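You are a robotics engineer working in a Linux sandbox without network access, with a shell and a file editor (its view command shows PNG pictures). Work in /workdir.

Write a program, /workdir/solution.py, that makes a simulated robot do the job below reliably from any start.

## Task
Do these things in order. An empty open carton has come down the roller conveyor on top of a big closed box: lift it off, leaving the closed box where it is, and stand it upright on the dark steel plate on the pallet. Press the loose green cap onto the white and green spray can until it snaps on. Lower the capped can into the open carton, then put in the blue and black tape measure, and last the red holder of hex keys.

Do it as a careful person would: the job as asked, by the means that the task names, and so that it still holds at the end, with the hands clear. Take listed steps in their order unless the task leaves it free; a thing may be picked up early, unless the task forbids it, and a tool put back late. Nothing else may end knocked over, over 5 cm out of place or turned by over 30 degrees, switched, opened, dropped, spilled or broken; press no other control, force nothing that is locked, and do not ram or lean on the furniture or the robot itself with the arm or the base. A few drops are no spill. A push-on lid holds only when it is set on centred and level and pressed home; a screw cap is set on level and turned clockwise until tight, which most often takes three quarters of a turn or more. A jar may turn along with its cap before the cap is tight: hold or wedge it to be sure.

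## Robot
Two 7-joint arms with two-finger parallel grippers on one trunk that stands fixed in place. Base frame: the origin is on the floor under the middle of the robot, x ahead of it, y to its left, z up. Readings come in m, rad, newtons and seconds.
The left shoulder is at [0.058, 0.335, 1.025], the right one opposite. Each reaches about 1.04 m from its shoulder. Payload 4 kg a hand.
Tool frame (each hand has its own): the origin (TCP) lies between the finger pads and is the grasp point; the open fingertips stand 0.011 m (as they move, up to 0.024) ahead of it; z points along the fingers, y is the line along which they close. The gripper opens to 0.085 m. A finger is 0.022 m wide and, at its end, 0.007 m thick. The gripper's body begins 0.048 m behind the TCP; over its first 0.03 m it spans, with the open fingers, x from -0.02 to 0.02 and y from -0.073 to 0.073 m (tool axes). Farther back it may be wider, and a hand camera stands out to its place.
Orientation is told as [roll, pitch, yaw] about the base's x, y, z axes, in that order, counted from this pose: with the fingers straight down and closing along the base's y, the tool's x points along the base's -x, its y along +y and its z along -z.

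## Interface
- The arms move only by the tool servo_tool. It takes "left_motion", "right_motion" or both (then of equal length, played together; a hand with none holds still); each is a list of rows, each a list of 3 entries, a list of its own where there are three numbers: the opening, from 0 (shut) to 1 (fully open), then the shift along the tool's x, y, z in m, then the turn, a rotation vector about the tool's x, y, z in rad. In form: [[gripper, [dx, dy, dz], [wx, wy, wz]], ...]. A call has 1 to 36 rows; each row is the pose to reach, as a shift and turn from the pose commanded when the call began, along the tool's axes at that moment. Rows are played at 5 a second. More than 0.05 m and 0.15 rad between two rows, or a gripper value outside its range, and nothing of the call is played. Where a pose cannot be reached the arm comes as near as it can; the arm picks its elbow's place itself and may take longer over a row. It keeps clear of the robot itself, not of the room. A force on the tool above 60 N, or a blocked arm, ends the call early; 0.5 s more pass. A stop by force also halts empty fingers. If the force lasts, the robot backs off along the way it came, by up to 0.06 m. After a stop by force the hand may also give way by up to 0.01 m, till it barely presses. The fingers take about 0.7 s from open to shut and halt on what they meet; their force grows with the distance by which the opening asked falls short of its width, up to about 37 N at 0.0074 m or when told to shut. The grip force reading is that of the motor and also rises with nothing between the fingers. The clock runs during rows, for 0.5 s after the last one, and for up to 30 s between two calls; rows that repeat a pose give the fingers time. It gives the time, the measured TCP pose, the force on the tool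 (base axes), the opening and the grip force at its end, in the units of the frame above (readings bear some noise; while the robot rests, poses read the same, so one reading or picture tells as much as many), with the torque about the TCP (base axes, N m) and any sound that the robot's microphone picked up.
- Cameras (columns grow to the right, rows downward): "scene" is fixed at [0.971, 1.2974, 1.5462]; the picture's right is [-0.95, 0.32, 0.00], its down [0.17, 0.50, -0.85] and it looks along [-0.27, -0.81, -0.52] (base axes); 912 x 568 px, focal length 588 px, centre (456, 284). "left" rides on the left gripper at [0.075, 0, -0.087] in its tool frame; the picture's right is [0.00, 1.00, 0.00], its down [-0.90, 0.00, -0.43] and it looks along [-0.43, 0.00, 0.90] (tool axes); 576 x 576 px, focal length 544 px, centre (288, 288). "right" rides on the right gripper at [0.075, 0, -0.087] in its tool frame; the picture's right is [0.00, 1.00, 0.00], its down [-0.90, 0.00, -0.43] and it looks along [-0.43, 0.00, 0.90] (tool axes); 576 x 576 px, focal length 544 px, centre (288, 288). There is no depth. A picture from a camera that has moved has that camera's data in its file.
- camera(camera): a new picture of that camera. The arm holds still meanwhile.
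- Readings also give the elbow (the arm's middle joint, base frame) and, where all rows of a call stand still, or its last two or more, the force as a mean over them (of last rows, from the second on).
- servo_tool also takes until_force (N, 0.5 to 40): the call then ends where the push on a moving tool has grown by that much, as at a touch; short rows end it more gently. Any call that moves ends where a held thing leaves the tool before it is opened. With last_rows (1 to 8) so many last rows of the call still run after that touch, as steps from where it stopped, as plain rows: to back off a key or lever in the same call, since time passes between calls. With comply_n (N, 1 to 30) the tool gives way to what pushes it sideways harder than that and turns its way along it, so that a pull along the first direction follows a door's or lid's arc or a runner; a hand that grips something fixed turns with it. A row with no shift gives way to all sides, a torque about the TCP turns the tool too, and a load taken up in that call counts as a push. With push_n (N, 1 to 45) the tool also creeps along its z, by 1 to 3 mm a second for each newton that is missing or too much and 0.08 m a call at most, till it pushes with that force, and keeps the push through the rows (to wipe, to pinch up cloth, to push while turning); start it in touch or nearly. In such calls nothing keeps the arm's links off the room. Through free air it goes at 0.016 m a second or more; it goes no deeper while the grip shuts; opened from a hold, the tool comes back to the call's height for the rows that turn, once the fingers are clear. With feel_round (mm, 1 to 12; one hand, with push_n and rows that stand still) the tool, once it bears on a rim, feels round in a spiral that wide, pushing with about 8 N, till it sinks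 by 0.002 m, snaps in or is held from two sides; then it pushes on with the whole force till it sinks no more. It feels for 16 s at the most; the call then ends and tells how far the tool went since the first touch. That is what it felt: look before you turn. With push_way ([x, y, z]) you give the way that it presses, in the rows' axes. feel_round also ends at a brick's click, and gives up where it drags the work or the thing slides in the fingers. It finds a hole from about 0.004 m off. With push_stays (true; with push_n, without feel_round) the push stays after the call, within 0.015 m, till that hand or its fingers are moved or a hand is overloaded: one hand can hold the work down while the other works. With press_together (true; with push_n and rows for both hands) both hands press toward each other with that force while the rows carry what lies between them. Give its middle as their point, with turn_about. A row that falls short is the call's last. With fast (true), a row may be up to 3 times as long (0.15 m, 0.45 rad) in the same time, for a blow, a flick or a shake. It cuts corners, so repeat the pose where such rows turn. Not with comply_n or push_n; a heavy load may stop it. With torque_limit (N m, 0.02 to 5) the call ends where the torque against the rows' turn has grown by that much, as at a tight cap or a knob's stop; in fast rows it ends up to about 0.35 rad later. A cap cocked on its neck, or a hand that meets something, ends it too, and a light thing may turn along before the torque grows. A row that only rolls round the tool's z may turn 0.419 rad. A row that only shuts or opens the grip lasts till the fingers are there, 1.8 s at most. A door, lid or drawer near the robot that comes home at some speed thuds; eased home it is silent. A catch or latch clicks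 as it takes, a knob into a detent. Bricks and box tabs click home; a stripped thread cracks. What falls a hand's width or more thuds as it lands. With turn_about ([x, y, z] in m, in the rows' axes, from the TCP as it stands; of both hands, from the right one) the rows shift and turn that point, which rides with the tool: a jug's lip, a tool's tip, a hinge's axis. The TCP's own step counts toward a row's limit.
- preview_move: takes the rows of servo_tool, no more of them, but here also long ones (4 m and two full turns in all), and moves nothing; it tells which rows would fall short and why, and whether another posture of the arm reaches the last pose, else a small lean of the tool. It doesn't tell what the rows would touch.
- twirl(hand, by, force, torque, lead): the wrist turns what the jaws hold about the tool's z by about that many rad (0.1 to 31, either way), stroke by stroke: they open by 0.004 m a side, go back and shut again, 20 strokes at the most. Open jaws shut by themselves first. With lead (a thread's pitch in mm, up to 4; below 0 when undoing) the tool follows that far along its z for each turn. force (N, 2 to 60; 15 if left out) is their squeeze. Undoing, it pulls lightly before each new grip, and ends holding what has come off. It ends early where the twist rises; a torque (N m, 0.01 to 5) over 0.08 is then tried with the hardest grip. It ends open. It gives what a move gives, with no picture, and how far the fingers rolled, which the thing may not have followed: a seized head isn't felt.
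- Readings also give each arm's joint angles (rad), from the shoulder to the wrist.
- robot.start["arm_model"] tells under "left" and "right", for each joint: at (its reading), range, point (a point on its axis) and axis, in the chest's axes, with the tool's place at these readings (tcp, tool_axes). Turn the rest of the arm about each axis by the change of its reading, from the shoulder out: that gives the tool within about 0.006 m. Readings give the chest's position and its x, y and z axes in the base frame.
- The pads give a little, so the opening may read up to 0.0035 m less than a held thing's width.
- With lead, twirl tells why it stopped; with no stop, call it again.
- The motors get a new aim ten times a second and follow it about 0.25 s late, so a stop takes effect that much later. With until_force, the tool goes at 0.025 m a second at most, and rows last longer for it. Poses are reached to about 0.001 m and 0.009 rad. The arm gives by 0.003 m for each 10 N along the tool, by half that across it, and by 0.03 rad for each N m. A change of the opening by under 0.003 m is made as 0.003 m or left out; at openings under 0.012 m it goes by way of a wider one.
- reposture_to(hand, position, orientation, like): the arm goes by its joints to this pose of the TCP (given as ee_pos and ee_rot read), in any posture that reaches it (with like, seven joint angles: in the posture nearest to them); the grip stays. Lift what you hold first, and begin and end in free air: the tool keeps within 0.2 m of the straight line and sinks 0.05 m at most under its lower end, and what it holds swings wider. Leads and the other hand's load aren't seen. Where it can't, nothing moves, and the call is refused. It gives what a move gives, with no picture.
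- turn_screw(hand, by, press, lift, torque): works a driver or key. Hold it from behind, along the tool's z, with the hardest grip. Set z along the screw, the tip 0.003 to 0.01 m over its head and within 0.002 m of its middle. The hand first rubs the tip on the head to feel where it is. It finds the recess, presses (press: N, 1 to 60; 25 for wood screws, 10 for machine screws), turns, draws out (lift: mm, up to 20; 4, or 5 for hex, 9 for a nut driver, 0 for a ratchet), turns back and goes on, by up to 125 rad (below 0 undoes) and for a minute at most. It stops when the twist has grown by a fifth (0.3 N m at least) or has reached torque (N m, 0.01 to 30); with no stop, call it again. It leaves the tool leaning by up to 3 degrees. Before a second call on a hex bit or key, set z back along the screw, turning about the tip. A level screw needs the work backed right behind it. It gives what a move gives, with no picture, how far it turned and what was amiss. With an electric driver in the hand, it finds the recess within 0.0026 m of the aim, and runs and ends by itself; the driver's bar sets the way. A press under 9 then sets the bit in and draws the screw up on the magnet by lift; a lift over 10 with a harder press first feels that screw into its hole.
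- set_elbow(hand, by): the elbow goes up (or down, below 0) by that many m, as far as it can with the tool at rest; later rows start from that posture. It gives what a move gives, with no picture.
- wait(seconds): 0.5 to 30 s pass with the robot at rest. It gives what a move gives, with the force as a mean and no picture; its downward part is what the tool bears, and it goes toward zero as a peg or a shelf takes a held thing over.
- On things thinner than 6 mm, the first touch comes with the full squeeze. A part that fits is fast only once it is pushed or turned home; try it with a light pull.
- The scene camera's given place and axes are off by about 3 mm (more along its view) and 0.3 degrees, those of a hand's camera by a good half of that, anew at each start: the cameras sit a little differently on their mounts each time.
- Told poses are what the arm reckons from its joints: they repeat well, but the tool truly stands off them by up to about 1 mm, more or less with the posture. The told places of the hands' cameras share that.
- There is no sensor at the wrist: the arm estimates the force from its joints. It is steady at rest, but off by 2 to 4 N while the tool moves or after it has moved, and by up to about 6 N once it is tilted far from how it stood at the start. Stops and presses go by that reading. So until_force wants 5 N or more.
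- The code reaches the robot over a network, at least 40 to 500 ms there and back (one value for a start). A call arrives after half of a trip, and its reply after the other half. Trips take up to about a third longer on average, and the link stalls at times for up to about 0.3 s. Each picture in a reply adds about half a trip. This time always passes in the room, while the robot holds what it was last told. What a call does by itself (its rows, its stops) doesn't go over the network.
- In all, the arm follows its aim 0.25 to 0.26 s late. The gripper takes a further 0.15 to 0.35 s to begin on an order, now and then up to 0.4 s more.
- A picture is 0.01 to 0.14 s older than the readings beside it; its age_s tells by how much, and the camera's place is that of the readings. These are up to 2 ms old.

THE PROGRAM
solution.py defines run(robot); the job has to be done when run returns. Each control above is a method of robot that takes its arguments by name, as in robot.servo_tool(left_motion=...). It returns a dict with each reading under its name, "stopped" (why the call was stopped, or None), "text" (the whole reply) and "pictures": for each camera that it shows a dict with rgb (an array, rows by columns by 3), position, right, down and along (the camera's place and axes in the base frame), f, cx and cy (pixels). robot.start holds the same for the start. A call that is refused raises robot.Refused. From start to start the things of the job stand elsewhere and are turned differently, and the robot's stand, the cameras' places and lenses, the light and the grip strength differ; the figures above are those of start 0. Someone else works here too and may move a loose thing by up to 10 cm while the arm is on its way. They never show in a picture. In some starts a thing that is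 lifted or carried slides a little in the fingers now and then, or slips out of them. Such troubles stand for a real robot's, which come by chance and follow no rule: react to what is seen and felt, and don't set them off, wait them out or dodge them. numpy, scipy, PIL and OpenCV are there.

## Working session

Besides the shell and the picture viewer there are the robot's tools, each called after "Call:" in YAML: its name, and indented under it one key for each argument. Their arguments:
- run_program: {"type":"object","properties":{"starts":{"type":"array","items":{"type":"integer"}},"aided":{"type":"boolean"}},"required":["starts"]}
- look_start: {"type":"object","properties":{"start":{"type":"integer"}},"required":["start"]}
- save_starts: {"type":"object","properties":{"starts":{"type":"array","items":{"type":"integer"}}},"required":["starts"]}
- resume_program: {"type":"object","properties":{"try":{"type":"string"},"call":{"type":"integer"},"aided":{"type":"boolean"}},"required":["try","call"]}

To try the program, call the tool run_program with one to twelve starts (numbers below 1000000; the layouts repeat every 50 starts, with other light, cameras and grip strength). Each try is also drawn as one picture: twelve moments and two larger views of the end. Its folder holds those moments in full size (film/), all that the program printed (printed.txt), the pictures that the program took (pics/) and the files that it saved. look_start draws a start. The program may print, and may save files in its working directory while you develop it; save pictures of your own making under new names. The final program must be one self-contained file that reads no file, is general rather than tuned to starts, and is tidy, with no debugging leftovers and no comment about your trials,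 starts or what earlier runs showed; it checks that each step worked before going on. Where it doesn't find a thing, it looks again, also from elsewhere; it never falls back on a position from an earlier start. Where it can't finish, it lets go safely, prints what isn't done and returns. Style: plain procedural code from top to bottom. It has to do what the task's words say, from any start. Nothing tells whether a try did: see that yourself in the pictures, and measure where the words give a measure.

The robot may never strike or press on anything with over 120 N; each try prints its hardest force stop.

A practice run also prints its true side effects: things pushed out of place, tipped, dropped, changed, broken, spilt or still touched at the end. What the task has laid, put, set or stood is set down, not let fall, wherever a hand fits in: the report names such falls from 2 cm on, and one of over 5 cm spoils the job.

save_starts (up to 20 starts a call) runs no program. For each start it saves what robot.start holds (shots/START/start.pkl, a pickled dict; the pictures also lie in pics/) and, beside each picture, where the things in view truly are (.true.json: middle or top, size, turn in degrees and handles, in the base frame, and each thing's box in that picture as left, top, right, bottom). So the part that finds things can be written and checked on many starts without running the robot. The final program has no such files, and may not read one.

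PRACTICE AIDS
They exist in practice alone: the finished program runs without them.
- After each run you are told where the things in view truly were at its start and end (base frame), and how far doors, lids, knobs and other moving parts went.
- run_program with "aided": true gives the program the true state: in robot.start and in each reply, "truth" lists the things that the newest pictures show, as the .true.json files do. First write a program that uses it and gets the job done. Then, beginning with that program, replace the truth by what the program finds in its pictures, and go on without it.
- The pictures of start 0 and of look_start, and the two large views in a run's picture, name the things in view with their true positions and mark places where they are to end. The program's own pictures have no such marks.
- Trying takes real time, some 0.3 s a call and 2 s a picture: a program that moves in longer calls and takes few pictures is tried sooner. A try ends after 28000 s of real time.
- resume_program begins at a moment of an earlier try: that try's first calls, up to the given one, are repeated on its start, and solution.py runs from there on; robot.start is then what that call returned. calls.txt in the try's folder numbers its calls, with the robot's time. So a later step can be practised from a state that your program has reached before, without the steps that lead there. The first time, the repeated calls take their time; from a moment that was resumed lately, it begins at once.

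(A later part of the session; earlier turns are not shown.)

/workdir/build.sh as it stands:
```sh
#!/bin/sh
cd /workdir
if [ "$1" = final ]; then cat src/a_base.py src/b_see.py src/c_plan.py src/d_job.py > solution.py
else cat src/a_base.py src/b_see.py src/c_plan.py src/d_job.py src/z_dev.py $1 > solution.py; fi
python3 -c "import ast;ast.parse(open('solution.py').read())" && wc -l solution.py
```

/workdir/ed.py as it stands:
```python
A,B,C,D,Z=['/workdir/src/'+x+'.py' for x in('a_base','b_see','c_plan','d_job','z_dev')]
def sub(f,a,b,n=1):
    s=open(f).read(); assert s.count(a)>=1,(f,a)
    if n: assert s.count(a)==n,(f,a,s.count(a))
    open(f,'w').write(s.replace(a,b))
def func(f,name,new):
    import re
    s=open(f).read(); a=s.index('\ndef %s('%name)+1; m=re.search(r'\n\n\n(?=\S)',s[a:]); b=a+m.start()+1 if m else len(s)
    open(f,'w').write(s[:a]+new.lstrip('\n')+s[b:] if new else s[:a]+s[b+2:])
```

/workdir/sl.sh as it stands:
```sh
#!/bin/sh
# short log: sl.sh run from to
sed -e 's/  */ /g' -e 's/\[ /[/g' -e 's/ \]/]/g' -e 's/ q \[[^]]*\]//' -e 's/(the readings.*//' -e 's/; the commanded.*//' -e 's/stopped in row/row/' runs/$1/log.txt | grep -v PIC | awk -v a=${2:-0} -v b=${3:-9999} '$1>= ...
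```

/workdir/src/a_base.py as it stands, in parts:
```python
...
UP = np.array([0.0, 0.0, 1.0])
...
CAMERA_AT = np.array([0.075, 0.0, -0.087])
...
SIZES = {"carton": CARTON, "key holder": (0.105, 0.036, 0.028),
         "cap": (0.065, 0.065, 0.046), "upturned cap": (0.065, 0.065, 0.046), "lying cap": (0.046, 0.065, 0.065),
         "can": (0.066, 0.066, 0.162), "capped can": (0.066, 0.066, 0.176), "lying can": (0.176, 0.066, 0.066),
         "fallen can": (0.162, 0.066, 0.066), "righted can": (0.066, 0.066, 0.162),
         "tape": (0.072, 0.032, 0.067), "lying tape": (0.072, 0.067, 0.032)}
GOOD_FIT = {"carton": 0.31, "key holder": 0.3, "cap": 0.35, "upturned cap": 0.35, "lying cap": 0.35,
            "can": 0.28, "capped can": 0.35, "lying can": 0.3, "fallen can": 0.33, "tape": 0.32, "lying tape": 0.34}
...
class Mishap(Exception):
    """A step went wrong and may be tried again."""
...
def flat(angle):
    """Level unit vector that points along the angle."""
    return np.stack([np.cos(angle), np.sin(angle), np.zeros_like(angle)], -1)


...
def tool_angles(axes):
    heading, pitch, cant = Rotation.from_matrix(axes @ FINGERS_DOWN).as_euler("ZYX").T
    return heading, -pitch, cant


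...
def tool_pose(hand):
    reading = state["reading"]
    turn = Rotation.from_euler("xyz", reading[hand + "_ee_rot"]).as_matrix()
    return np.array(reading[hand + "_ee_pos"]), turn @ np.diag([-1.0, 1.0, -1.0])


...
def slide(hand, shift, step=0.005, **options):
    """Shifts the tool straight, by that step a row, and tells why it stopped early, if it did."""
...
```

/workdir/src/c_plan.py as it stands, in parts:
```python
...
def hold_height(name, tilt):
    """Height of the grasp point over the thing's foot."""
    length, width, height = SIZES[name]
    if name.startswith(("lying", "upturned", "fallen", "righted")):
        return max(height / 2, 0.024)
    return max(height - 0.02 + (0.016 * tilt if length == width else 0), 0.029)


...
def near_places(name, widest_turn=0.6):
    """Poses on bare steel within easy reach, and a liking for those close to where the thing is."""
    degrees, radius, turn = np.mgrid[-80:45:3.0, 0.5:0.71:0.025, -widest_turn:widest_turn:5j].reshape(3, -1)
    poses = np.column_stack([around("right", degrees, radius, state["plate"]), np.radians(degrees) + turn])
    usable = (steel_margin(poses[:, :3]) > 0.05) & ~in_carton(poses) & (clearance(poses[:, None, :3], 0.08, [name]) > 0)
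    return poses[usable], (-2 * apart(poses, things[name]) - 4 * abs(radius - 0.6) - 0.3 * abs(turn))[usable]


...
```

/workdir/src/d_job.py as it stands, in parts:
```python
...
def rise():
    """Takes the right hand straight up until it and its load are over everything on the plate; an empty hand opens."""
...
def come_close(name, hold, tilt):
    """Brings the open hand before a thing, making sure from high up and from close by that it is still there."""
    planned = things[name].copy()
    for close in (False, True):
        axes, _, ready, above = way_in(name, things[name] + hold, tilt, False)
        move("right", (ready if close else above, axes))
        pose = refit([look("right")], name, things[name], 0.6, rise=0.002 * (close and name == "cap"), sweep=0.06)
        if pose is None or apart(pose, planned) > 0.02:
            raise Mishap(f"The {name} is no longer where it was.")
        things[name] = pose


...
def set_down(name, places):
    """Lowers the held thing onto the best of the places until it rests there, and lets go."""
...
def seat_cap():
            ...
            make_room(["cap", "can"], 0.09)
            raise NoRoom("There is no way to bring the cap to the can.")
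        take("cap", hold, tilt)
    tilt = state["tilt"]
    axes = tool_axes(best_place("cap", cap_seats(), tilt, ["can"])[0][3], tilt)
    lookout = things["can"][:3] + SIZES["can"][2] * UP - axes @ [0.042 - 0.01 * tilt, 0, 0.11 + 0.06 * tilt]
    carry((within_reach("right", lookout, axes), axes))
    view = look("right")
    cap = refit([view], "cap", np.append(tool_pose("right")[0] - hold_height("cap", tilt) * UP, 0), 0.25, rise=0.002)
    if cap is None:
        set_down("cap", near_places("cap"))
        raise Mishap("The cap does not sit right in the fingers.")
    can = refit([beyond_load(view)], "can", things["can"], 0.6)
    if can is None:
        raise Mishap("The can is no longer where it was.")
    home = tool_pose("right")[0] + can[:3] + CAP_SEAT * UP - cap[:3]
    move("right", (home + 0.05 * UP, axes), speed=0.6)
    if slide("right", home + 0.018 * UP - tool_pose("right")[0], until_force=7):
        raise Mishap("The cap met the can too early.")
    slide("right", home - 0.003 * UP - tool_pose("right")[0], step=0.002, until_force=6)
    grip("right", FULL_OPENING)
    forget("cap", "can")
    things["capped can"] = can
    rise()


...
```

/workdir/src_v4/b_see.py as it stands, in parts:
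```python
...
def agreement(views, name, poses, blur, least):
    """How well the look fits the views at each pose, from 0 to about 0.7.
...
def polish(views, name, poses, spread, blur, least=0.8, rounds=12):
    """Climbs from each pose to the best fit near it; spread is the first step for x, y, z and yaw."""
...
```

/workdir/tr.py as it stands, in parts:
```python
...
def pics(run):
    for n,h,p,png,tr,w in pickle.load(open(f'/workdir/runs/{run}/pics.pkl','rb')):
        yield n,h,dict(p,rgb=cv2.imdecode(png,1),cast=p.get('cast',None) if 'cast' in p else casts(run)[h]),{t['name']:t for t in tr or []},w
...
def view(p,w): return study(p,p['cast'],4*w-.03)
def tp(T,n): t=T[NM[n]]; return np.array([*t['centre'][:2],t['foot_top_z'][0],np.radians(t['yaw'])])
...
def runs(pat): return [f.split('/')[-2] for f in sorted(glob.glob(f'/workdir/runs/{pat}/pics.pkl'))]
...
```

View /workdir/v/m.png

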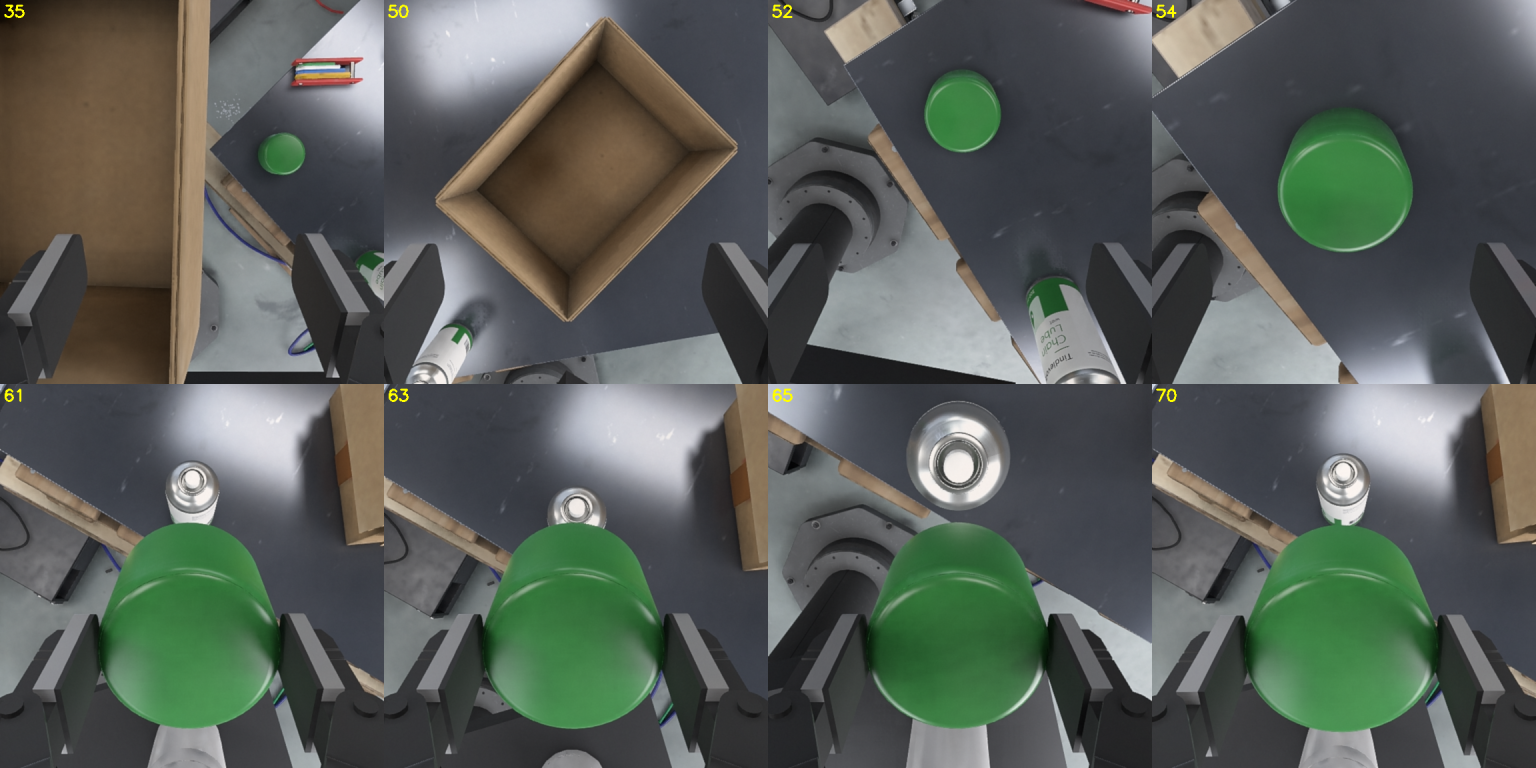

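```bash
cd /workdir && python3 - <<'E'
from ed import *
func(D,'refit','''
def refit(views, name, pose, least, rise=0.0, sweep=np.zeros(3)):
    """The thing's pose, refined near the given one even where much of it is out of sight; None if it isn't there.

    rise is the doubt about its height, and sweep a shift by which it is also sought either way.
    """
    length, width, _ = SIZES[name]
    spread = np.array([0.004, 0.004, rise, 0.03 * (length != width)])
    seeds = pose + np.outer(np.linspace(-1, 1, 9 if sweep.any() else 3), [*sweep, 0])
    poses, fits = polish(views, name, seeds, spread, 0.002, least, 6)
    poses, fits = polish(views, name, poses[np.argsort(-fits)[:3]], spread / 3, 0.001, least)
    return poses[fits.argmax()] if fits.max() >= 0.75 * GOOD_FIT[name] else None
''')
sub(D,'sweep=0.06)','sweep=0.06 * flat(planned[3]))')
E
cat > t21.py <<'E'
from tr import *
import multiprocessing as mp
cv2.setNumThreads(1)
def job(run):
    out=[]
    for n,h,p,T,w in pics(run):
        if h!='right' or 'lid' not in T or not .05<w<.068 or not .93<T['lid']['centre'][2]<1.06 or T['lid']['tilt']>12: continue
        axes=np.column_stack([-(.903*np.array(p['down'])+.43*np.array(p['along'])),p['right'],-.43*np.array(p['down'])+.903*np.array(p['along'])])
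        tcp=p['position']-axes@CAMERA_AT; tilt=tool_angles(axes)[1]; v=view(p,w); t=tp(T,'cap'); e=np.append(tcp-hold_height('cap',tilt)*UP,0); r=[]
        for kw,s in((dict(),0),(dict(sweep=.018*UP),.013)):
            q=refit([v],'cap',e-[0,0,s,0],.25,rise=.002,**kw)
            r+=[9,9,9,0] if q is None else [*((q-t)[:3]*1000),agreement([v],'cap',q[None],.001,.25)[0]]
        out.append((run,n,np.degrees(tilt),(t[2]-e[2])*1000,T['lid']['tilt'],*r))
    return out
with mp.Pool() as P: R=sum(P.map(job,sum([runs(a) for a in sys.argv[1:]],[])),[])
A=np.array([r[2:] for r in R]); np.set_printoptions(precision=2,suppress=True,linewidth=150)
print(len(A)); print(np.percentile(A,[0,5,50,95,100],axis=0))
for r in R:
    if abs(r[3])>4 or abs(r[11])>4 or np.hypot(r[9],r[10])>3.5: print(r[0],r[1],np.array(r[2:]))
E
python3 t21.py '028*' '029*' '034*' '036*' '02[3-6]*'
```

```text
78
[[ -0.4  -25.74   0.    -9.16  -3.59  -7.42   0.36  -5.4   -3.5  -11.32   0.51]
 [ -0.22 -24.41   0.    -7.54  -2.24  -6.22   0.4   -3.17  -2.14  -7.09   0.63]
 [  0.09  -1.23   0.    -0.86   0.24  -0.72   0.67  -0.61   0.25  -1.55   0.68]
 [ 30.06   2.59   2.     1.2    2.8   25.29   0.77   1.43   2.13   3.59   0.77]
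 [ 38.27   5.01   3.     3.08   4.33  25.92   0.78   3.02   2.85   4.7    0.78]]
028_start15 58 [ 7.99 -1.3   0.   -1.71  0.41 -4.09  0.67 -1.74  0.39 -4.18  0.67]
028_start28 57 [15.07 -0.47  0.   -0.54 -2.09 -6.19  0.51 -0.35 -2.12 -5.62  0.51]
028_start32 74 [ 8.16  2.18  0.   -3.   -0.89 -7.42  0.73 -3.   -0.9  -7.43  0.73]
028_start34 57 [ 30.29   3.23   1.    -0.36   1.58  -6.17   0.65   0.3    1.62 -10.85   0.69]
028_start4 58 [ 7.87 -0.33  0.   -3.    0.44 -2.05  0.63 -3.43 -0.   -5.    0.64]
028_start41 58 [-0.1   1.98  1.   -4.16  0.25 -1.8   0.63 -5.4   0.18 -5.8   0.65]
028_start42 59 [14.7  -5.98  0.   -0.28  0.51 -2.05  0.64 -0.25  0.49 -2.21  0.64]
028_start45 59 [-0.05 -0.85  0.   -2.23  2.58 -0.51  0.71 -2.88  2.85 -3.04  0.72]
028_start47 56 [-0.05 -9.35  2.   -1.38 -0.38  7.34  0.51 -3.67 -0.73 -0.21  0.62]
029_start23 55 [ 0.16  0.83  1.   -2.43  1.42 -4.53  0.65 -2.41  1.4  -4.45  0.65]
029_start32 56 [ 8.26  1.39  1.   -1.82 -0.68 -6.38  0.73 -1.87 -0.72 -6.38  0.73]
029_start36 55 [ 0.07 -3.3   0.    3.08 -2.32  1.6   0.66  3.02 -2.31  1.51  0.66]
034_start23 75 [-0.26  0.97  1.   -3.15  1.74 -4.97  0.63 -3.2   1.75 -5.12  0.63]
034_start32 56 [ 7.76  2.55  1.   -2.57 -0.6  -7.06  0.73 -2.53 -0.61 -7.03  0.73]
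034_start39 72 [-0.04 -7.05  0.    2.41 -1.21  7.55  0.57 -0.8   0.1  -1.63  0.68]
036_start55 74 [ 0.18 -0.45  0.   -0.76  1.43  0.19  0.62 -1.88  2.22 -4.08  0.64]
036_start56 55 [-0.08 -7.78  0.    0.64  2.26  4.4   0.63  0.62  2.25  4.47  0.63]
036_start57 65 [  0.16 -23.88   0.    -5.92   4.33  25.36   0.36   0.1    1.19  -1.48   0.52]
036_start57 74 [  0.59 -24.22   1.    -8.12   2.26  24.25   0.4    0.95   0.39   1.93   0.65]
036_start57 83 [  0.36 -24.41   1.    -8.15   3.07  24.58   0.41   0.64   1.19   2.08   0.65]
036_start57 92 [ -0.06 -24.27   2.    -7.4    3.61  25.62   0.4    0.66   1.15   2.05   0.66]
036_start57 101 [  0.23 -24.28   2.    -9.16   3.09  21.12   0.38   0.91   0.54   2.05   0.65]
036_start57 110 [  0.19 -24.44   2.    -7.56   2.75  24.4    0.4    1.39   1.29   2.32   0.68]
036_start57 119 [  0.15 -25.09   2.    -7.54   2.66  25.28   0.4    0.95   0.87   3.16   0.66]
036_start57 128 [ -0.11 -25.74   3.    -7.     1.95  25.91   0.42   1.     0.66   3.56   0.67]
036_start57 137 [  0.23 -25.68   3.    -7.35   2.66  25.92   0.44   0.59   0.95   3.8    0.67]
036_start59 58 [ 0.23  2.1   1.   -2.12  1.   -3.62  0.59 -2.91  1.04 -6.14  0.61]
024_start34 57 [ 30.02   4.05   0.    -0.07   0.67  -1.28   0.65   0.85   2.04 -11.32   0.71]
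025_start19 91 [38.27 -2.04  1.   -1.39 -1.93  5.57  0.63  1.65 -1.52 -4.23  0.63]
025_start34 131 [30.42  5.01  0.   -0.72  0.28 -0.51  0.67 -0.59  0.35 -1.81  0.67]
026_start25 57 [-0.07 -4.38  0.    0.16 -0.19  3.4   0.74  0.26 -0.17  4.32  0.74]
026_start25 136 [ 0.16 -4.08  0.   -0.61  0.06  2.17  0.73 -0.62  0.04  2.09  0.73]
026_start31 153 [-0.26 -5.93  0.   -0.61 -3.59  4.74  0.66 -0.64 -3.5   4.7   0.66]
026_start34 76 [ 30.37   2.77   0.     0.45   1.27  -7.03   0.62   1.28   1.01 -10.89   0.65]
```

```bash
cd /workdir && python3 - <<'E'
from ed import *
sub(D,'''    cap = refit([view], "cap", np.append(tool_pose("right")[0] - hold_height("cap", tilt) * UP, 0), 0.25, rise=0.002)
''','''    half_slid = np.append(tool_pose("right")[0] - (hold_height("cap", tilt) + 0.013) * UP, 0)
    cap = refit([view], "cap", half_slid, 0.25, rise=0.002, sweep=0.018 * UP)
''')
sub(D,'''until_force=7):
        raise Mishap("The cap met the can too early.")
    slide("right", home - 0.003 * UP''','''until_force=7):
        rise()
        set_down("cap", near_places("cap"))
        raise Mishap("The cap met the can too early.")
    slide("right", home - 0.009 * UP''')
E
./build.sh; for s in 50 51 52 53 54 56 58 59 60 61; do grep -A7 "refit can" runs/036_start$s/log.txt | grep servo | sed -n '3p' | sed -e 's/  */ /g' -e 's/ q \[[^]]*\]//' | cut -c1-130; done; ./sl.sh 036_start52 0 400 | awk '{t=$1; if (t-p>7) print; p=t}' | head
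```

```text
1315 solution.py
 190.5 #81 servo r 11 [ 0.426 -0.376 0.888] w0.0651/26 F [0. 1. 0.] stopped in row 11 (right hand): the force on the tool changed 
 132.5 #58 servo r 11 [ 0.453 -0.566 0.887] w0.0659/23 F [ 0. -0. 2.] stopped in row 11 (right hand): the force on the tool change
 143.4 #59 servo r 11 [ 0.507 -0.539 0.886] w0.0651/20 F [-3. -0. 5.] 
 125.1 #59 servo r 11 [ 0.517 -0.608 0.885] w0.0659/19 F [-3. -1. 3.] 
 128.8 #59 servo r 11 [ 0.599 -0.153 0.887] w0.0648/23 F [ 0. -0. 1.] 
 127.4 #58 servo r 11 [ 0.53 -0.371 0.894] w0.0653/14 F [0. 1. 4.] 
 139.9 #66 servo r 11 [ 0.404 -0.374 0.887] w0.0651/13 F [0. 0. 1.] stopped in row 11 (right hand): the force on the tool changed 
 136.9 #61 servo r 11 [ 0.476 -0.467 0.884] w0.0659/28 F [-0. -0. 1.] stopped in row 11 (right hand): the force on the tool change
 132.4 #58 servo r 11 [ 0.534 -0.411 0.888] w0.0651/17 F [-3. 1. 3.] 
 130.4 #59 servo r 11 [ 0.56 -0.435 0.886] w0.0653/19 F [-1. -3. 1.] stopped in row 11 (right hand): the force on the tool changed
 97.8 #37 servo r 35 [0.295 -0.868 0.93] w0.0129/27 F [-3. 0. -0.] 
 186.2 #80 servo r 36 [0.284 -0.763 0.921] w0.0651/28 F [-3. -1. -2.] 
 266.8 #116 servo r 36 [0.379 -0.837 0.811] w0.0320/28 F [-3. -0. -2.] 
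 314.3 #134 servo r 36 [0.393 -0.759 0.793] w0.0361/28 F [-2. 0. -0.] 
```

Call:
run_program:
  starts: [57,62,63,64,65,66,67,68,69,70,71,72]
  aided: true

```text
start 57: the program ran to its end; ended at 277 s after 128 calls; force stops 0; side effects: none; picture: runs/037_start57/film.png
truly, at the start (base frame, m): open cardboard box middle [0.922, 0.478, 0.93], turned -135.0 degrees; steel plate top [0.63, -0.912, 0.728], turned -135.0 degrees; chain lube can middle [0.379, -0.428, 0.809], turned 177.0 degrees; tape measure middle [0.752, -0.476, 0.761], turned -11.0 degrees; hex key set middle [0.702, -0.331, 0.742], turned -88.0 degrees; cardboard box middle [0.926, 0.477, 0.695], turned -135.0 degrees
truly, at the end (base frame, m): open cardboard box middle [0.321, -0.803, 0.818], turned 109.0 degrees; steel plate top [0.63, -0.912, 0.728], turned -135.0 degrees; chain lube can middle [0.335, -0.712, 0.815], turned 166.0 degrees; tape measure middle [0.355, -0.851, 0.767], turned -116.0 degrees; hex key set middle [0.296, -0.799, 0.748], turned -71.0 degrees; cardboard box middle [0.926, 0.477, 0.695], turned -135.0 degrees; lid middle [0.335, -0.712, 0.887], turned -178.0 degrees
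All done.

start 62: the program ran to its end; ended at 219 s after 86 calls; force stops 0; side effects: none; picture: runs/037_start62/film.png
truly, at the start (base frame, m): open cardboard box middle [0.887, 0.443, 0.93], turned -135.0 degrees; steel plate top [0.594, -0.947, 0.728], turned -135.0 degrees; chain lube can middle [0.651, -0.524, 0.809], turned 103.0 degrees; tape measure middle [0.637, -0.361, 0.761], turned -90.0 degrees; hex key set middle [0.499, -0.658, 0.742], turned 106.0 degrees; cardboard box middle [0.89, 0.442, 0.695], turned -135.0 degrees
truly, at the end (base frame, m): open cardboard box middle [0.293, -0.832, 0.818], turned 109.0 degrees; steel plate top [0.594, -0.947, 0.728], turned -135.0 degrees; chain lube can middle [0.651, -0.524, 0.809], turned 103.0 degrees; tape measure middle [0.637, -0.361, 0.761], turned -90.0 degrees; hex key set middle [0.499, -0.658, 0.742], turned 106.0 degrees; cardboard box middle [0.89, 0.442, 0.695], turned -135.0 degrees
The carton did not come to rest on the plate.
The carton did not come to rest on the plate.
The carton did not come to rest on the plate.
The carton did not come to rest on the plate.
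The carton did not come to rest on the plate.
The carton did not come to rest on the plate.
The carton did not come to rest on the plate.
The carton did not come to rest on the plate.
The carton did not come to rest on the plate.
The carton did not come to rest on the plate.
Not done: moving the carton, capping the can, packing the can, packing the tape measure, packing the hex keys

start 63: the program ran to its end; ended at 284 s after 128 calls; force stops 0; side effects: none; picture: runs/037_start63/film.png
truly, at the start (base frame, m): open cardboard box middle [0.887, 0.443, 0.93], turned -135.0 degrees; steel plate top [0.594, -0.947, 0.728], turned -135.0 degrees; chain lube can middle [0.312, -0.455, 0.809], turned -46.0 degrees; tape measure middle [0.393, -0.421, 0.761], turned -59.0 degrees; hex key set middle [0.635, -0.602, 0.742], turned -8.0 degrees; cardboard box middle [0.89, 0.442, 0.695], turned -135.0 degrees
truly, at the end (base frame, m): open cardboard box middle [0.336, -0.798, 0.818], turned 89.0 degrees; steel plate top [0.594, -0.947, 0.728], turned -135.0 degrees; chain lube can middle [0.382, -0.716, 0.815], turned -61.0 degrees; tape measure middle [0.308, -0.862, 0.767], turned -1.0 degrees; hex key set middle [0.293, -0.782, 0.748], turned -46.0 degrees; cardboard box middle [0.89, 0.442, 0.695], turned -135.0 degrees; lid middle [0.382, -0.716, 0.887], turned 180.0 degrees
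All done.

start 64: the program ran to its end; ended at 261 s after 122 calls; force stops 0; side effects: none; picture: runs/037_start64/film.png
truly, at the start (base frame, m): open cardboard box middle [0.922, 0.478, 0.93], turned -135.0 degrees; steel plate top [0.63, -0.912, 0.728], turned -135.0 degrees; chain lube can middle [0.493, -0.45, 0.809], turned 120.0 degrees; tape measure middle [0.649, -0.512, 0.761], turned -165.0 degrees; hex key set middle [0.738, -0.57, 0.742], turned 90.0 degrees; cardboard box middle [0.926, 0.477, 0.695], turned -135.0 degrees
truly, at the end (base frame, m): open cardboard box middle [0.355, -0.793, 0.818], turned 79.0 degrees; steel plate top [0.63, -0.912, 0.728], turned -135.0 degrees; chain lube can middle [0.32, -0.699, 0.815], turned 79.0 degrees; tape measure middle [0.318, -0.824, 0.767], turned 124.0 degrees; hex key set middle [0.387, -0.792, 0.748], turned 79.0 degrees; cardboard box middle [0.926, 0.477, 0.695], turned -135.0 degrees; lid middle [0.32, -0.699, 0.887], turned 155.0 degrees
All done.

start 65: the program ran to its end; ended at 354 s after 172 calls; force stops 0; side effects: none; picture: runs/037_start65/film.png
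truly, at the start (base frame, m): open cardboard box middle [0.314, 0.89, 0.93], turned -90.0 degrees; steel plate top [1.09, -0.3, 0.728], turned -90.0 degrees; chain lube can middle [0.538, -0.158, 0.809], turned 70.0 degrees; tape measure middle [0.759, -0.108, 0.761], turned 0.0 degrees; hex key set middle [0.881, -0.15, 0.742], turned -91.0 degrees; cardboard box middle [0.317, 0.892, 0.695], turned -90.0 degrees
truly, at the end (base frame, m): open cardboard box middle [0.705, -0.485, 0.818], turned 89.0 degrees; steel plate top [1.09, -0.3, 0.728], turned -90.0 degrees; hex key set middle [0.933, -0.172, 0.742], turned -90.0 degrees; cardboard box middle [0.317, 0.892, 0.695], turned -90.0 degrees
The fingers did not close well on the key holder.
The key holder is out of reach.
The key holder is out of reach.
The key holder is out of reach.
The key holder is out of reach.
The key holder is out of reach.
The key holder is out of reach.
The key holder is out of reach.
The key holder is out of reach.
The key holder is out of reach.
Not done: packing the hex keys

start 66: the program ran to its end; ended at 349 s after 160 calls; force stops 0; side effects: none; picture: runs/037_start66/film.png
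truly, at the start (base frame, m): open cardboard box middle [0.264, 0.94, 0.93], turned -90.0 degrees; steel plate top [1.04, -0.25, 0.728], turned -90.0 degrees; chain lube can middle [0.626, -0.04, 0.809], turned -1.0 degrees; tape measure middle [0.812, 0.053, 0.761], turned -30.0 degrees; hex key set middle [0.802, 0.162, 0.742], turned 72.0 degrees; cardboard box middle [0.267, 0.942, 0.695], turned -90.0 degrees
truly, at the end (base frame, m): open cardboard box middle [0.654, -0.427, 0.818], turned 89.0 degrees; steel plate top [1.04, -0.25, 0.728], turned -90.0 degrees; chain lube can middle [0.606, -0.51, 0.815], turned -76.0 degrees; tape measure middle [0.623, -0.366, 0.767], turned 0.0 degrees; hex key set middle [0.678, -0.448, 0.748], turned 90.0 degrees; cardboard box middle [0.267, 0.942, 0.695], turned -90.0 degrees; lid middle [0.606, -0.51, 0.887], turned 179.0 degrees
All done.

start 67: the program ran to its end; ended at 311 s after 123 calls; force stops 0; side effects: none; picture: runs/037_start67/film.png
truly, at the start (base frame, m): open cardboard box middle [0.264, 0.99, 0.93], turned -90.0 degrees; steel plate top [1.04, -0.2, 0.728], turned -90.0 degrees; chain lube can middle [0.623, 0.036, 0.809], turned -21.0 degrees; tape measure middle [0.762, 0.024, 0.761], turned -8.0 degrees; hex key set middle [0.74, -0.07, 0.742], turned -151.0 degrees; cardboard box middle [0.267, 0.992, 0.695], turned -90.0 degrees
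truly, at the end (base frame, m): open cardboard box middle [0.654, -0.432, 0.818], turned 89.0 degrees; steel plate top [1.04, -0.2, 0.728], turned -90.0 degrees; chain lube can middle [0.593, -0.369, 0.815], turned -51.0 degrees; tape measure middle [0.701, -0.435, 0.767], turned 45.0 degrees; hex key set middle [0.627, -0.492, 0.748], turned 180.0 degrees; cardboard box middle [0.267, 0.992, 0.695], turned -90.0 degrees; lid middle [0.593, -0.369, 0.887], turned -136.0 degrees
All done.

start 68: the program ran to its end; ended at 377 s after 175 calls; force stops 0; side effects: none; picture: runs/037_start68/film.png
truly, at the start (base frame, m): open cardboard box middle [0.922, 0.478, 0.93], turned -135.0 degrees; steel plate top [0.629, -0.912, 0.728], turned -135.0 degrees; chain lube can middle [0.431, -0.467, 0.809], turned -142.0 degrees; tape measure middle [0.541, -0.453, 0.761], turned 30.0 degrees; hex key set middle [0.743, -0.45, 0.742], turned -69.0 degrees; cardboard box middle [0.926, 0.477, 0.695], turned -135.0 degrees
truly, at the end (base frame, m): open cardboard box middle [0.323, -0.811, 0.818], turned 89.0 degrees; steel plate top [0.629, -0.912, 0.728], turned -135.0 degrees; chain lube can middle [0.367, -0.73, 0.815], turned -172.0 degrees; tape measure middle [0.295, -0.871, 0.767], turned -1.0 degrees; hex key set middle [0.29, -0.782, 0.748], turned -91.0 degrees; cardboard box middle [0.926, 0.477, 0.695], turned -135.0 degrees; lid middle [0.367, -0.73, 0.887], turned 165.0 degrees
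The carton slipped out of the right hand.
The key holder slipped out of the right hand.
The key holder slipped out of the right hand.
All done.

start 69: the program ran to its end; ended at 350 s after 138 calls; force stops 0; side effects: none; picture: runs/037_start69/film.png
truly, at the start (base frame, m): open cardboard box middle [0.264, 0.94, 0.93], turned -90.0 degrees; steel plate top [1.04, -0.25, 0.728], turned -90.0 degrees; chain lube can middle [0.566, -0.15, 0.809], turned -9.0 degrees; tape measure middle [0.656, -0.02, 0.761], turned 33.0 degrees; hex key set middle [0.695, -0.134, 0.742], turned 148.0 degrees; cardboard box middle [0.267, 0.942, 0.695], turned -90.0 degrees
truly, at the end (base frame, m): open cardboard box middle [0.652, -0.447, 0.818], turned 90.0 degrees; chain lube can middle [0.605, -0.527, 0.815], turned -70.0 degrees; tape measure middle [0.633, -0.394, 0.767], turned 45.0 degrees; hex key set middle [0.698, -0.451, 0.748], turned 135.0 degrees; cardboard box middle [0.267, 0.942, 0.695], turned -90.0 degrees; lid middle [0.605, -0.527, 0.887], turned 180.0 degrees
The key holder is no longer where it was.
All done.

start 70: the program ran to its end; ended at 310 s after 121 calls; force stops 0; side effects: none; picture: runs/037_start70/film.png
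truly, at the start (base frame, m): open cardboard box middle [0.922, 0.478, 0.93], turned -135.0 degrees; steel plate top [0.63, -0.912, 0.728], turned -135.0 degrees; chain lube can middle [0.545, -0.503, 0.809], turned -70.0 degrees; tape measure middle [0.68, -0.423, 0.761], turned -122.0 degrees; hex key set middle [0.792, -0.506, 0.742], turned -155.0 degrees; cardboard box middle [0.926, 0.477, 0.695], turned -135.0 degrees
truly, at the end (base frame, m): open cardboard box middle [0.369, -0.776, 0.818], turned 129.0 degrees; steel plate top [0.63, -0.912, 0.728], turned -135.0 degrees; chain lube can middle [0.284, -0.749, 0.815], turned -151.0 degrees; tape measure middle [0.37, -0.832, 0.767], turned 175.0 degrees; hex key set middle [0.4, -0.766, 0.748], turned 130.0 degrees; cardboard box middle [0.926, 0.477, 0.695], turned -135.0 degrees; lid middle [0.284, -0.749, 0.887], turned 116.0 degrees
All done.

start 71: the program ran to its end; ended at 280 s after 123 calls; force stops 0; side effects: none; picture: runs/037_start71/film.png
truly, at the start (base frame, m): open cardboard box middle [0.922, 0.478, 0.93], turned -135.0 degrees; steel plate top [0.629, -0.912, 0.728], turned -135.0 degrees; chain lube can middle [0.573, -0.52, 0.809], turned 82.0 degrees; tape measure middle [0.736, -0.357, 0.761], turned 44.0 degrees; hex key set middle [0.772, -0.544, 0.742], turned -36.0 degrees; cardboard box middle [0.926, 0.477, 0.695], turned -135.0 degrees
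truly, at the end (base frame, m): open cardboard box middle [0.356, -0.786, 0.818], turned 109.0 degrees; steel plate top [0.629, -0.912, 0.728], turned -135.0 degrees; chain lube can middle [0.364, -0.697, 0.815], turned 72.0 degrees; tape measure middle [0.39, -0.833, 0.767], turned -116.0 degrees; hex key set middle [0.326, -0.792, 0.748], turned 19.0 degrees; cardboard box middle [0.926, 0.477, 0.695], turned -135.0 degrees; lid middle [0.364, -0.697, 0.887], turned -172.0 degrees
All done.

start 72: the program ran to its end; ended at 269 s after 123 calls; force stops 0; side effects: none; picture: runs/037_start72/film.png
truly, at the start (base frame, m): open cardboard box middle [0.922, 0.478, 0.93], turned -135.0 degrees; steel plate top [0.629, -0.912, 0.728], turned -135.0 degrees; chain lube can middle [0.443, -0.353, 0.809], turned -167.0 degrees; tape measure middle [0.713, -0.497, 0.761], turned -77.0 degrees; hex key set middle [0.535, -0.479, 0.742], turned 20.0 degrees; cardboard box middle [0.926, 0.477, 0.695], turned -135.0 degrees
truly, at the end (base frame, m): open cardboard box middle [0.323, -0.804, 0.818], turned 89.0 degrees; steel plate top [0.629, -0.912, 0.728], turned -135.0 degrees; chain lube can middle [0.367, -0.722, 0.815], turned 146.0 degrees; tape measure middle [0.311, -0.864, 0.767], turned -1.0 degrees; hex key set middle [0.291, -0.775, 0.748], turned -91.0 degrees; cardboard box middle [0.926, 0.477, 0.695], turned -135.0 degrees; lid middle [0.367, -0.722, 0.887], turned 167.0 degrees
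All done.
```

```bash
cd /workdir && ./sl.sh 037_start62 0 125 140 | grep -v "detect carton" | head -70 | cut -c1-140
```

```text
 0.0 STEP free_arms
 6.2 #1 servo l 28 [0.475 0.529 1.2] w0.0852/0 F [1. -1. 1.] 
 11.4 #2 servo r 23 [0.511 -0.256 1.2] w0.0852/0 F [0. -1. 1.] 
 11.4 STEP survey
 16.1 #3 repos r 0 [0.587 -0.088 1.256] w0.0852/0 F [0. -2. 0.] 
 16.1 detect cap 0.55 [0.536 -0.298 0.73 0.] 
 19.1 #5 repos r 0 [0.639 -0.386 1.256] w0.0852/0 F [-1. -3. 0.] 
 19.1 detect cap 0.64 [0.537 -0.298 0.734 0.] 
 22.5 #7 repos r 0 [0.517 -0.656 1.258] w0.0852/0 F [-1. -1. 0.] 
 24.8 #9 repos r 0 [0.286 -0.822 1.259] w0.0852/0 F [-1. -2. -1.] 
 24.8 detect key holder 0.52 [0.497 -0.658 0.734 1.842] err [-2.2 -0.2 6.4] yaw -0 tilt 0
 24.8 detect key holder 0.20 [0.498 -0.659 0.734 1.831] err [-1.4 -1.4 6.4] yaw -1 tilt 0
 24.8 detect tape 0.51 [0.635 -0.363 0.734 1.568] err [-2.2 -2.2 6.4] yaw -0 tilt 1
 24.8 detect can 0.08 [0.453 -0.222 0.734 0.] err [-198.3 301.5 6.4] yaw 0 tilt 0
 24.8 detect can 0.47 [0.65 -0.524 0.734 0.] err [-1. -0.3 6.4] yaw 0 tilt 0
 24.8 detect can 0.43 [0.65 -0.524 0.734 0.] err [-1.5 -0.2 6.4] yaw 0 tilt 0
 24.8 detect can 0.07 [0.222 -0.603 0.734 0.] err [-429.2 -79.5 6.4] yaw 0 tilt 0
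 24.8 STEP move_carton
 31.5 #11 servo l 1 [0.474 0.529 1.2] w0.0603/0 F [0. 0. 0.] 
 34.3 #12 repos l 0 [0.383 0.66 1.2] w0.0603/0 F [0. -1. 1.] 
 36.3 #13 servo r 1 [0.286 -0.822 1.259] w0.0603/0 F [-0. -1. -1.] 
 38.1 #14 repos r 0 [0.383 -0.66 1.2] w0.0603/0 F [-2. 0. 0.] 
 40.4 #15 repos l 0 [0.612 0.483 1.43] w0.0603/0 F [0. -0. 2.] 
 43.1 #17 repos l 0 [0.718 0.417 1.328] w0.0603/0 F [0. -2. 2.] 
 48.7 #19 repos l 0 [0.721 0.402 1.157] w0.0603/0 F [2. -1. 1.] 
 49.7 #20 servo l 2 [0.745 0.376 1.096] w0.0603/0 F [1. -2. 2.] 
 49.7 refit carton 0.51 [0.893 0.44 0.825 0.785] err [5.8 -2.9 -14.8] yaw -0 tilt 0
 51.3 #22 servo l 3 [0.759 0.353 1.041] w0.0603/0 F [2. -2. 1.] 
 54.7 #23 servo l 14 [0.782 0.33 0.984] w0.0603/0 F [-0. -0. 4.] 
 56.5 #24 servo l 1 [0.783 0.331 0.984] w0.0192/32 F [-0. -1. 5.] 
 57.7 #25 servo l 3 [0.789 0.323 1.012] w0.0192/32 F [1. -1. -1.] 
 59.9 #26 servo l 8 [0.722 0.309 1.194] w0.0192/31 F [-0. -2. -1.] 
 64.3 #27 servo l 19 [4.220e-01 -1.000e-03 1.102e+00] w0.0192/32 F [0. -1. -2.] 
 65.5 #28 servo r 1 [0.383 -0.66 1.2] w0.0699/0 F [-0. -1. 0.] 
 69.0 #29 servo r 14 [0.532 -0.118 1.222] w0.0699/0 F [-1. -2. 0.] 
 69.0 refit carton 0.65 [0.575 0.007 0.938 0.007] err [-6.1 1. -20.4] yaw 0 tilt 1
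 70.6 #31 servo r 3 [0.553 -0.111 1.155] w0.0705/0 F [-1. -0. 1.] 
 74.0 #32 servo r 14 [0.575 -0.11 1.094] w0.0705/0 F [-2. -1. 2.] 
 75.6 #33 servo r 1 [0.576 -0.112 1.094] w0.0165/32 F [-1. -4. 3.] 
 77.0 #34 servo l 1 [4.220e-01 -1.000e-03 1.103e+00] w0.0603/0 F [2. -1. 1.] 
 78.6 #35 servo l 4 [0.422 0.05 1.19] w0.0603/0 F [3. -2. 0.] 
 82.5 #36 repos l 0 [0.383 0.661 1.2] w0.0603/0 F [0. -0. 0.] 
 90.3 #37 servo r 35 [0.176 -0.865 1.015] w0.0159/32 F [-1. -1. 0.] 
 91.5 #38 servo r 3 [0.176 -0.864 0.94] w0.0159/32 F [-1. -1. -0.] 
 94.5 #39 servo r 8 [0.177 -0.864 0.903] w0.0159/32 F [-1. -1. 2.] 
 98.7 #40 servo r 18 [0.176 -0.864 0.867] w0.0159/32 F [-1. -0. 0.] 
 101.9 #41 servo r 9 [0.174 -0.864 1.1] w0.0159/32 F [-1. -0. -2.] 
 101.9 MISHAP The carton did not come to rest on the plate.
 103.9 #42 servo r 7 [0.176 -0.864 0.94] w0.0159/32 F [-2. -1. -1.] 
 106.1 #43 servo r 8 [0.176 -0.864 0.902] w0.0159/32 F [-1. -1. -1.] 
 110.3 #44 servo r 18 [0.176 -0.865 0.868] w0.0159/32 F [0. -1. 2.] 
 112.7 #45 servo r 9 [0.175 -0.863 1.099] w0.0159/32 F [-0. -2. -2.] 
 112.7 MISHAP The carton did not come to rest on the plate.
 114.7 #46 servo r 7 [0.175 -0.865 0.94] w0.0159/32 F [-1. -2. -0.] 
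 116.9 #47 servo r 8 [0.175 -0.865 0.903] w0.0159/32 F [-2. -2. -1.] 
 121.1 #48 servo r 18 [0.175 -0.865 0.867] w0.0159/32 F [-2. -1. -1.] 
 123.5 #49 servo r 9 [0.176 -0.864 1.101] w0.0159/32 F [-2. -2. -2.] 
 123.5 MISHAP The carton did not come to rest on the plate.
```

```bash
cd /workdir && T=$(grep "did not close" runs/037_start65/log.txt | awk '{print $1}' | head -1); ./sl.sh 037_start65 $(python3 -c "print($T-22)") $(python3 -c "print($T+22)") | head -40
```

```text
 225.6 #102 servo r 9 [0.745 -0.48 0.989] w0.0456/0 F [2. 2. 0.] 
 227.0 #103 servo r 1 [0.744 -0.481 0.989] w0.0852/0 F [2. 2. 0.] 
 230.7 #104 repos r 0 [0.648 -0.475 1.244] w0.0852/0 F [1. 2. -1.] 
 230.7 detect carton 0.40 [0.701 -0.487 0.727 1.558] err [-3.9 -2.2 -1.] yaw 0 tilt 0
 230.7 detect tape 0.45 [0.748 -0.485 0.727 0.784] err [2.2 -4.8 -7.] yaw 1 tilt 1
 230.7 detect lying tape 0.08 [0.74 -0.481 0.727 2.81] err [-6.1 -1.1 -7.] yaw -63 tilt 1
 230.7 STEP pack key holder
 230.7 hold key holder None tilt 0 worth -1.00
 230.7 hold key holder [-0. -0.024 -0. -0.768] tilt 30 worth 0.20
 236.0 #106 servo r 10 [0.855 -0.202 0.978] w0.0852/0 F [3. 2. -1.] 
 236.0 refit key holder 0.57 [0.881 -0.151 0.727 1.559] err [0.5 -1.2 -1.] yaw 0 tilt 0
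 238.0 #108 servo r 4 [0.855 -0.202 0.822] w0.0852/0 F [1. 2. -2.] 
 238.0 refit key holder 0.23 [0.871 -0.159 0.727 1.541] err [-57.2 13.5 -1.] yaw 1 tilt 0
 240.1 #110 servo r 1 [0.844 -0.209 0.82] w0.0852/0 F [1. 2. -2.] 
 244.2 #111 servo r 15 [0.873 -0.185 0.762] w0.0852/0 F [3. 2. 1.] row 15 (right hand): the force on the tool changed by as m
 246.0 #112 servo r 1 [0.874 -0.185 0.762] w0.0233/0 F [1. 3. -2.] 
 247.4 #113 servo r 1 [0.874 -0.185 0.762] w0.0701/0 F [1. 3. -2.] 
 247.4 MISHAP The fingers did not close well on the key holder.
 249.8 #114 servo r 8 [0.857 -0.186 0.976] w0.0701/0 F [1. 1. -2.] 
 251.1 #115 servo r 1 [0.857 -0.186 0.977] w0.0852/0 F [1. 1. -3.] 
 253.9 #116 repos r 0 [0.648 -0.475 1.244] w0.0852/0 F [3. 3. -1.] 
 253.9 detect carton 0.40 [0.703 -0.487 0.727 1.563] err [-1.6 -2.2 -1.] yaw 1 tilt 0
 257.6 #118 repos r 0 [0.775 -0.181 1.155] w0.0852/0 F [-1. 2. -1.] 
 257.6 detect key holder 0.49 [0.932 -0.173 0.727 1.562] err [-1.1 -0.6 -1.] yaw -1 tilt 0
 260.8 #120 repos r 0 [0.862 -0.185 0.986] w0.0852/0 F [1. 1. -0.] 
 260.8 detect key holder 0.45 [0.933 -0.174 0.727 1.566] err [-0.3 -1.5 -1.] yaw -0 tilt 0
 260.8 hold key holder None tilt 0 worth -1.00
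 260.8 hold key holder None tilt 0 worth -1.00
 260.8 MISHAP The key holder is out of reach.
 264.9 #122 repos r 0 [0.651 -0.475 1.244] w0.0852/0 F [2. 2. -0.] 
 264.9 detect carton 0.41 [0.701 -0.487 0.727 1.559] err [-4. -2.3 -1.] yaw 0 tilt 0
 268.9 #124 repos r 0 [0.798 -0.199 1.143] w0.0852/0 F [1. 2. -1.] 
 268.9 detect key holder 0.49 [0.932 -0.172 0.727 1.562] err [-1.2 -0.4 -1.] yaw -1 tilt 0
```

```bash
cd /workdir && cat > t22.py <<'E'
import re,glob,sys,numpy as np,collections
R=collections.defaultdict(list)
for f in sorted(sum([glob.glob(f'runs/{a}/log.txt') for a in sys.argv[1:]],[])):
    for l in open(f):
        m=re.match(r'\s*([\d.]+)\s+refit ([a-z ]+) (-?[\d.]+) \[(.*?)\] err \[(.*?)\] yaw (\S+)',l)
        if m:
            p=np.array(m[4].split(),float); e=np.array(m[5].split(),float); k=m[2]
            if k=='carton': k+=' conveyor' if p[1]>.25 else ' handover' if p[2]>.85 else ' plate'
            if k=='cap' and p[2]>.85: k='cap in hand'
            R[k].append((float(m[3]),*e,float(m[6]),f.split('/')[1]))
np.set_printoptions(precision=2,suppress=True,linewidth=150)
for k,r in R.items():
    A=np.array([x[:5] for x in r]); ok=np.hypot(A[:,1],A[:,2])<15
    print(k,len(r),'fit',np.percentile(A[ok,0],[0,2,10,50]),'wrong',np.sort(A[~ok,0])[::-1][:6],'xy',np.percentile(np.hypot(A[ok,1],A[ok,2]),[50,95,100]),'z',np.percentile(A[ok,3],[0,5,50,95,100]))
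    if k.startswith('carton'): print('   ',[(x[5][1:],x[3],x[0]) for x in r if abs(x[3])>8])
E
python3 t22.py '02[3-9]*' '03*'; grep "detect carton" runs/037_start62/log.txt | head -3
```

```text
carton conveyor 91 fit [0.41 0.43 0.46 0.49] wrong [0.34] xy [ 6.46 11.27 12.87] z [-17.8  -13.43  -1.15   4.8   11.3 ]
    [('25_start19', np.float64(-10.7), 0.46), ('26_start26', np.float64(-10.6), 0.55), ('27_start21', np.float64(-11.1), 0.58), ('27_start36', np.float64(-17.4), 0.41), ('27_start6', np.float64(-17.8), 0.56), ('28_start28', np.float64(-9.3), 0.58), ('28_start39', np.float64(-12.8), 0.57), ('28_start46', np.float64(11.3), 0.48), ('29_start11', np.float64(-13.1), 0.54), ('34_start11', np.float64(-11.1), 0.58), ('34_start19', np.float64(-10.9), 0.53), ('34_start39', np.float64(-13.1), 0.58), ('37_start62', np.float64(-14.8), 0.51), ('37_start68', np.float64(-17.2), 0.54), ('37_start70', np.float64(-13.7), 0.52)]
carton handover 90 fit [0.32 0.37 0.5  0.62] wrong [0.63 0.62] xy [ 4.48 11.98 14.23] z [-21.7  -12.52   0.6   15.99  28.4 ]
    [('24_start11', np.float64(8.4), 0.64), ('24_start3', np.float64(8.8), 0.62), ('24_start5', np.float64(28.4), 0.51), ('25_start18', np.float64(10.4), 0.61), ('25_start2', np.float64(-9.6), 0.63), ('26_start24', np.float64(-8.6), 0.64), ('26_start33', np.float64(24.3), 0.37), ('27_start21', np.float64(-13.7), 0.45), ('27_start36', np.float64(-21.7), 0.65), ('27_start37', np.float64(15.6), 0.62), ('27_start6', np.float64(-16.3), 0.65), ('28_start28', np.float64(11.7), 0.61), ('28_start32', np.float64(12.0), 0.58), ('28_start4', np.float64(-12.2), 0.65), ('28_start42', np.float64(9.7), 0.62), ('28_start46', np.float64(13.3), 0.36), ('29_start36', np.float64(14.3), 0.58), ('29_start39', np.float64(22.2), 0.57), ('34_start23', np.float64(12.3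), 0.6), ('34_start33', np.float64(21.0), 0.65), ('34_start36', np.float64(-9.7), 0.66), ('34_start39', np.float64(-12.7), 0.66), ('36_start56', np.float64(10.6), 0.38), ('36_start58', np.float64(-8.3), 0.64), ('37_start62', np.float64(-20.4), 0.65), ('37_start68', np.float64(-9.9), 0.64), ('37_start70', np.float64(16.2), 0.62)]
carton plate 33 fit [0.   0.   0.12 0.54] wrong [0.63 0.09 0.05 0.04] xy [ 4.84 13.34 14.73] z [-3.3  -2.06  0.   54.96 72.3 ]
    [('24_start11', np.float64(19.3), 0.59), ('27_start1', np.float64(34.2), 0.51), ('27_start6', np.float64(68.8), 0.0), ('27_start6', np.float64(72.3), 0.0), ('27_start6', np.float64(-25.0), 0.04)]
cap 225 fit [0.59 0.63 0.67 0.72] wrong [] xy [1.77 3.89 5.25] z [-13.8   -5.72  -0.1    5.46   9.4 ]
cap in hand 95 fit [0.38 0.4  0.46 0.69] wrong [] xy [2.16 8.19 9.59] z [-11.4   -7.24  -1.2   24.36  27.7 ]
can 95 fit [0.49 0.52 0.53 0.57] wrong [] xy [1.73 3.48 4.62] z [-5.9  -4.45 -0.6   2.12  6.7 ]
capped can 352 fit [0.34 0.5  0.61 0.69] wrong [] xy [1.64 3.39 4.49] z [-7.2  -4.19 -0.8   1.14  6.7 ]
tape 212 fit [0.3  0.32 0.36 0.49] wrong [0.42] xy [ 2.   4.6 13.7] z [-6.9 -2.  -0.9  0.2  0.5]
key holder 234 fit [0.33 0.39 0.44 0.55] wrong [0.33 0.26 0.23 0.17] xy [1.77 4.01 9.97] z [-7.1  -2.06 -0.9   0.4   0.5 ]
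upturned cap 12 fit [0.47 0.47 0.48 0.66] wrong [] xy [3.46 7.44 8.51] z [-5.4 -5.4 -1.6  4.1  4.1]
lying cap 24 fit [0.59 0.59 0.61 0.7 ] wrong [] xy [3.45 6.25 6.84] z [ 3.1   3.16  7.6  10.1  10.1 ]
lying can 18 fit [0.53 0.54 0.59 0.67] wrong [0.71 0.57 0.53] xy [ 5.39 12.1  12.2 ] z [-0.9 -0.9 11.1 12.7 12.7]
lying tape 12 fit [0.43 0.43 0.45 0.52] wrong [] xy [2.41 3.18 3.51] z [-0.9  -0.9   0.15  0.3   0.3 ]
fallen can 4 fit [0.45 0.46 0.48 0.57] wrong [] xy [2.59 3.87 4.07] z [0. 0. 2. 4. 4.]
  40.4    detect carton 0.48 [0.9   0.44  0.826 0.788] err [ 13.2  -3.  -13.5] yaw 0 tilt 0
  43.1    detect carton 0.49 [0.898 0.44  0.83  0.783] err [ 10.7  -2.7 -10.2] yaw -0 tilt 0
```

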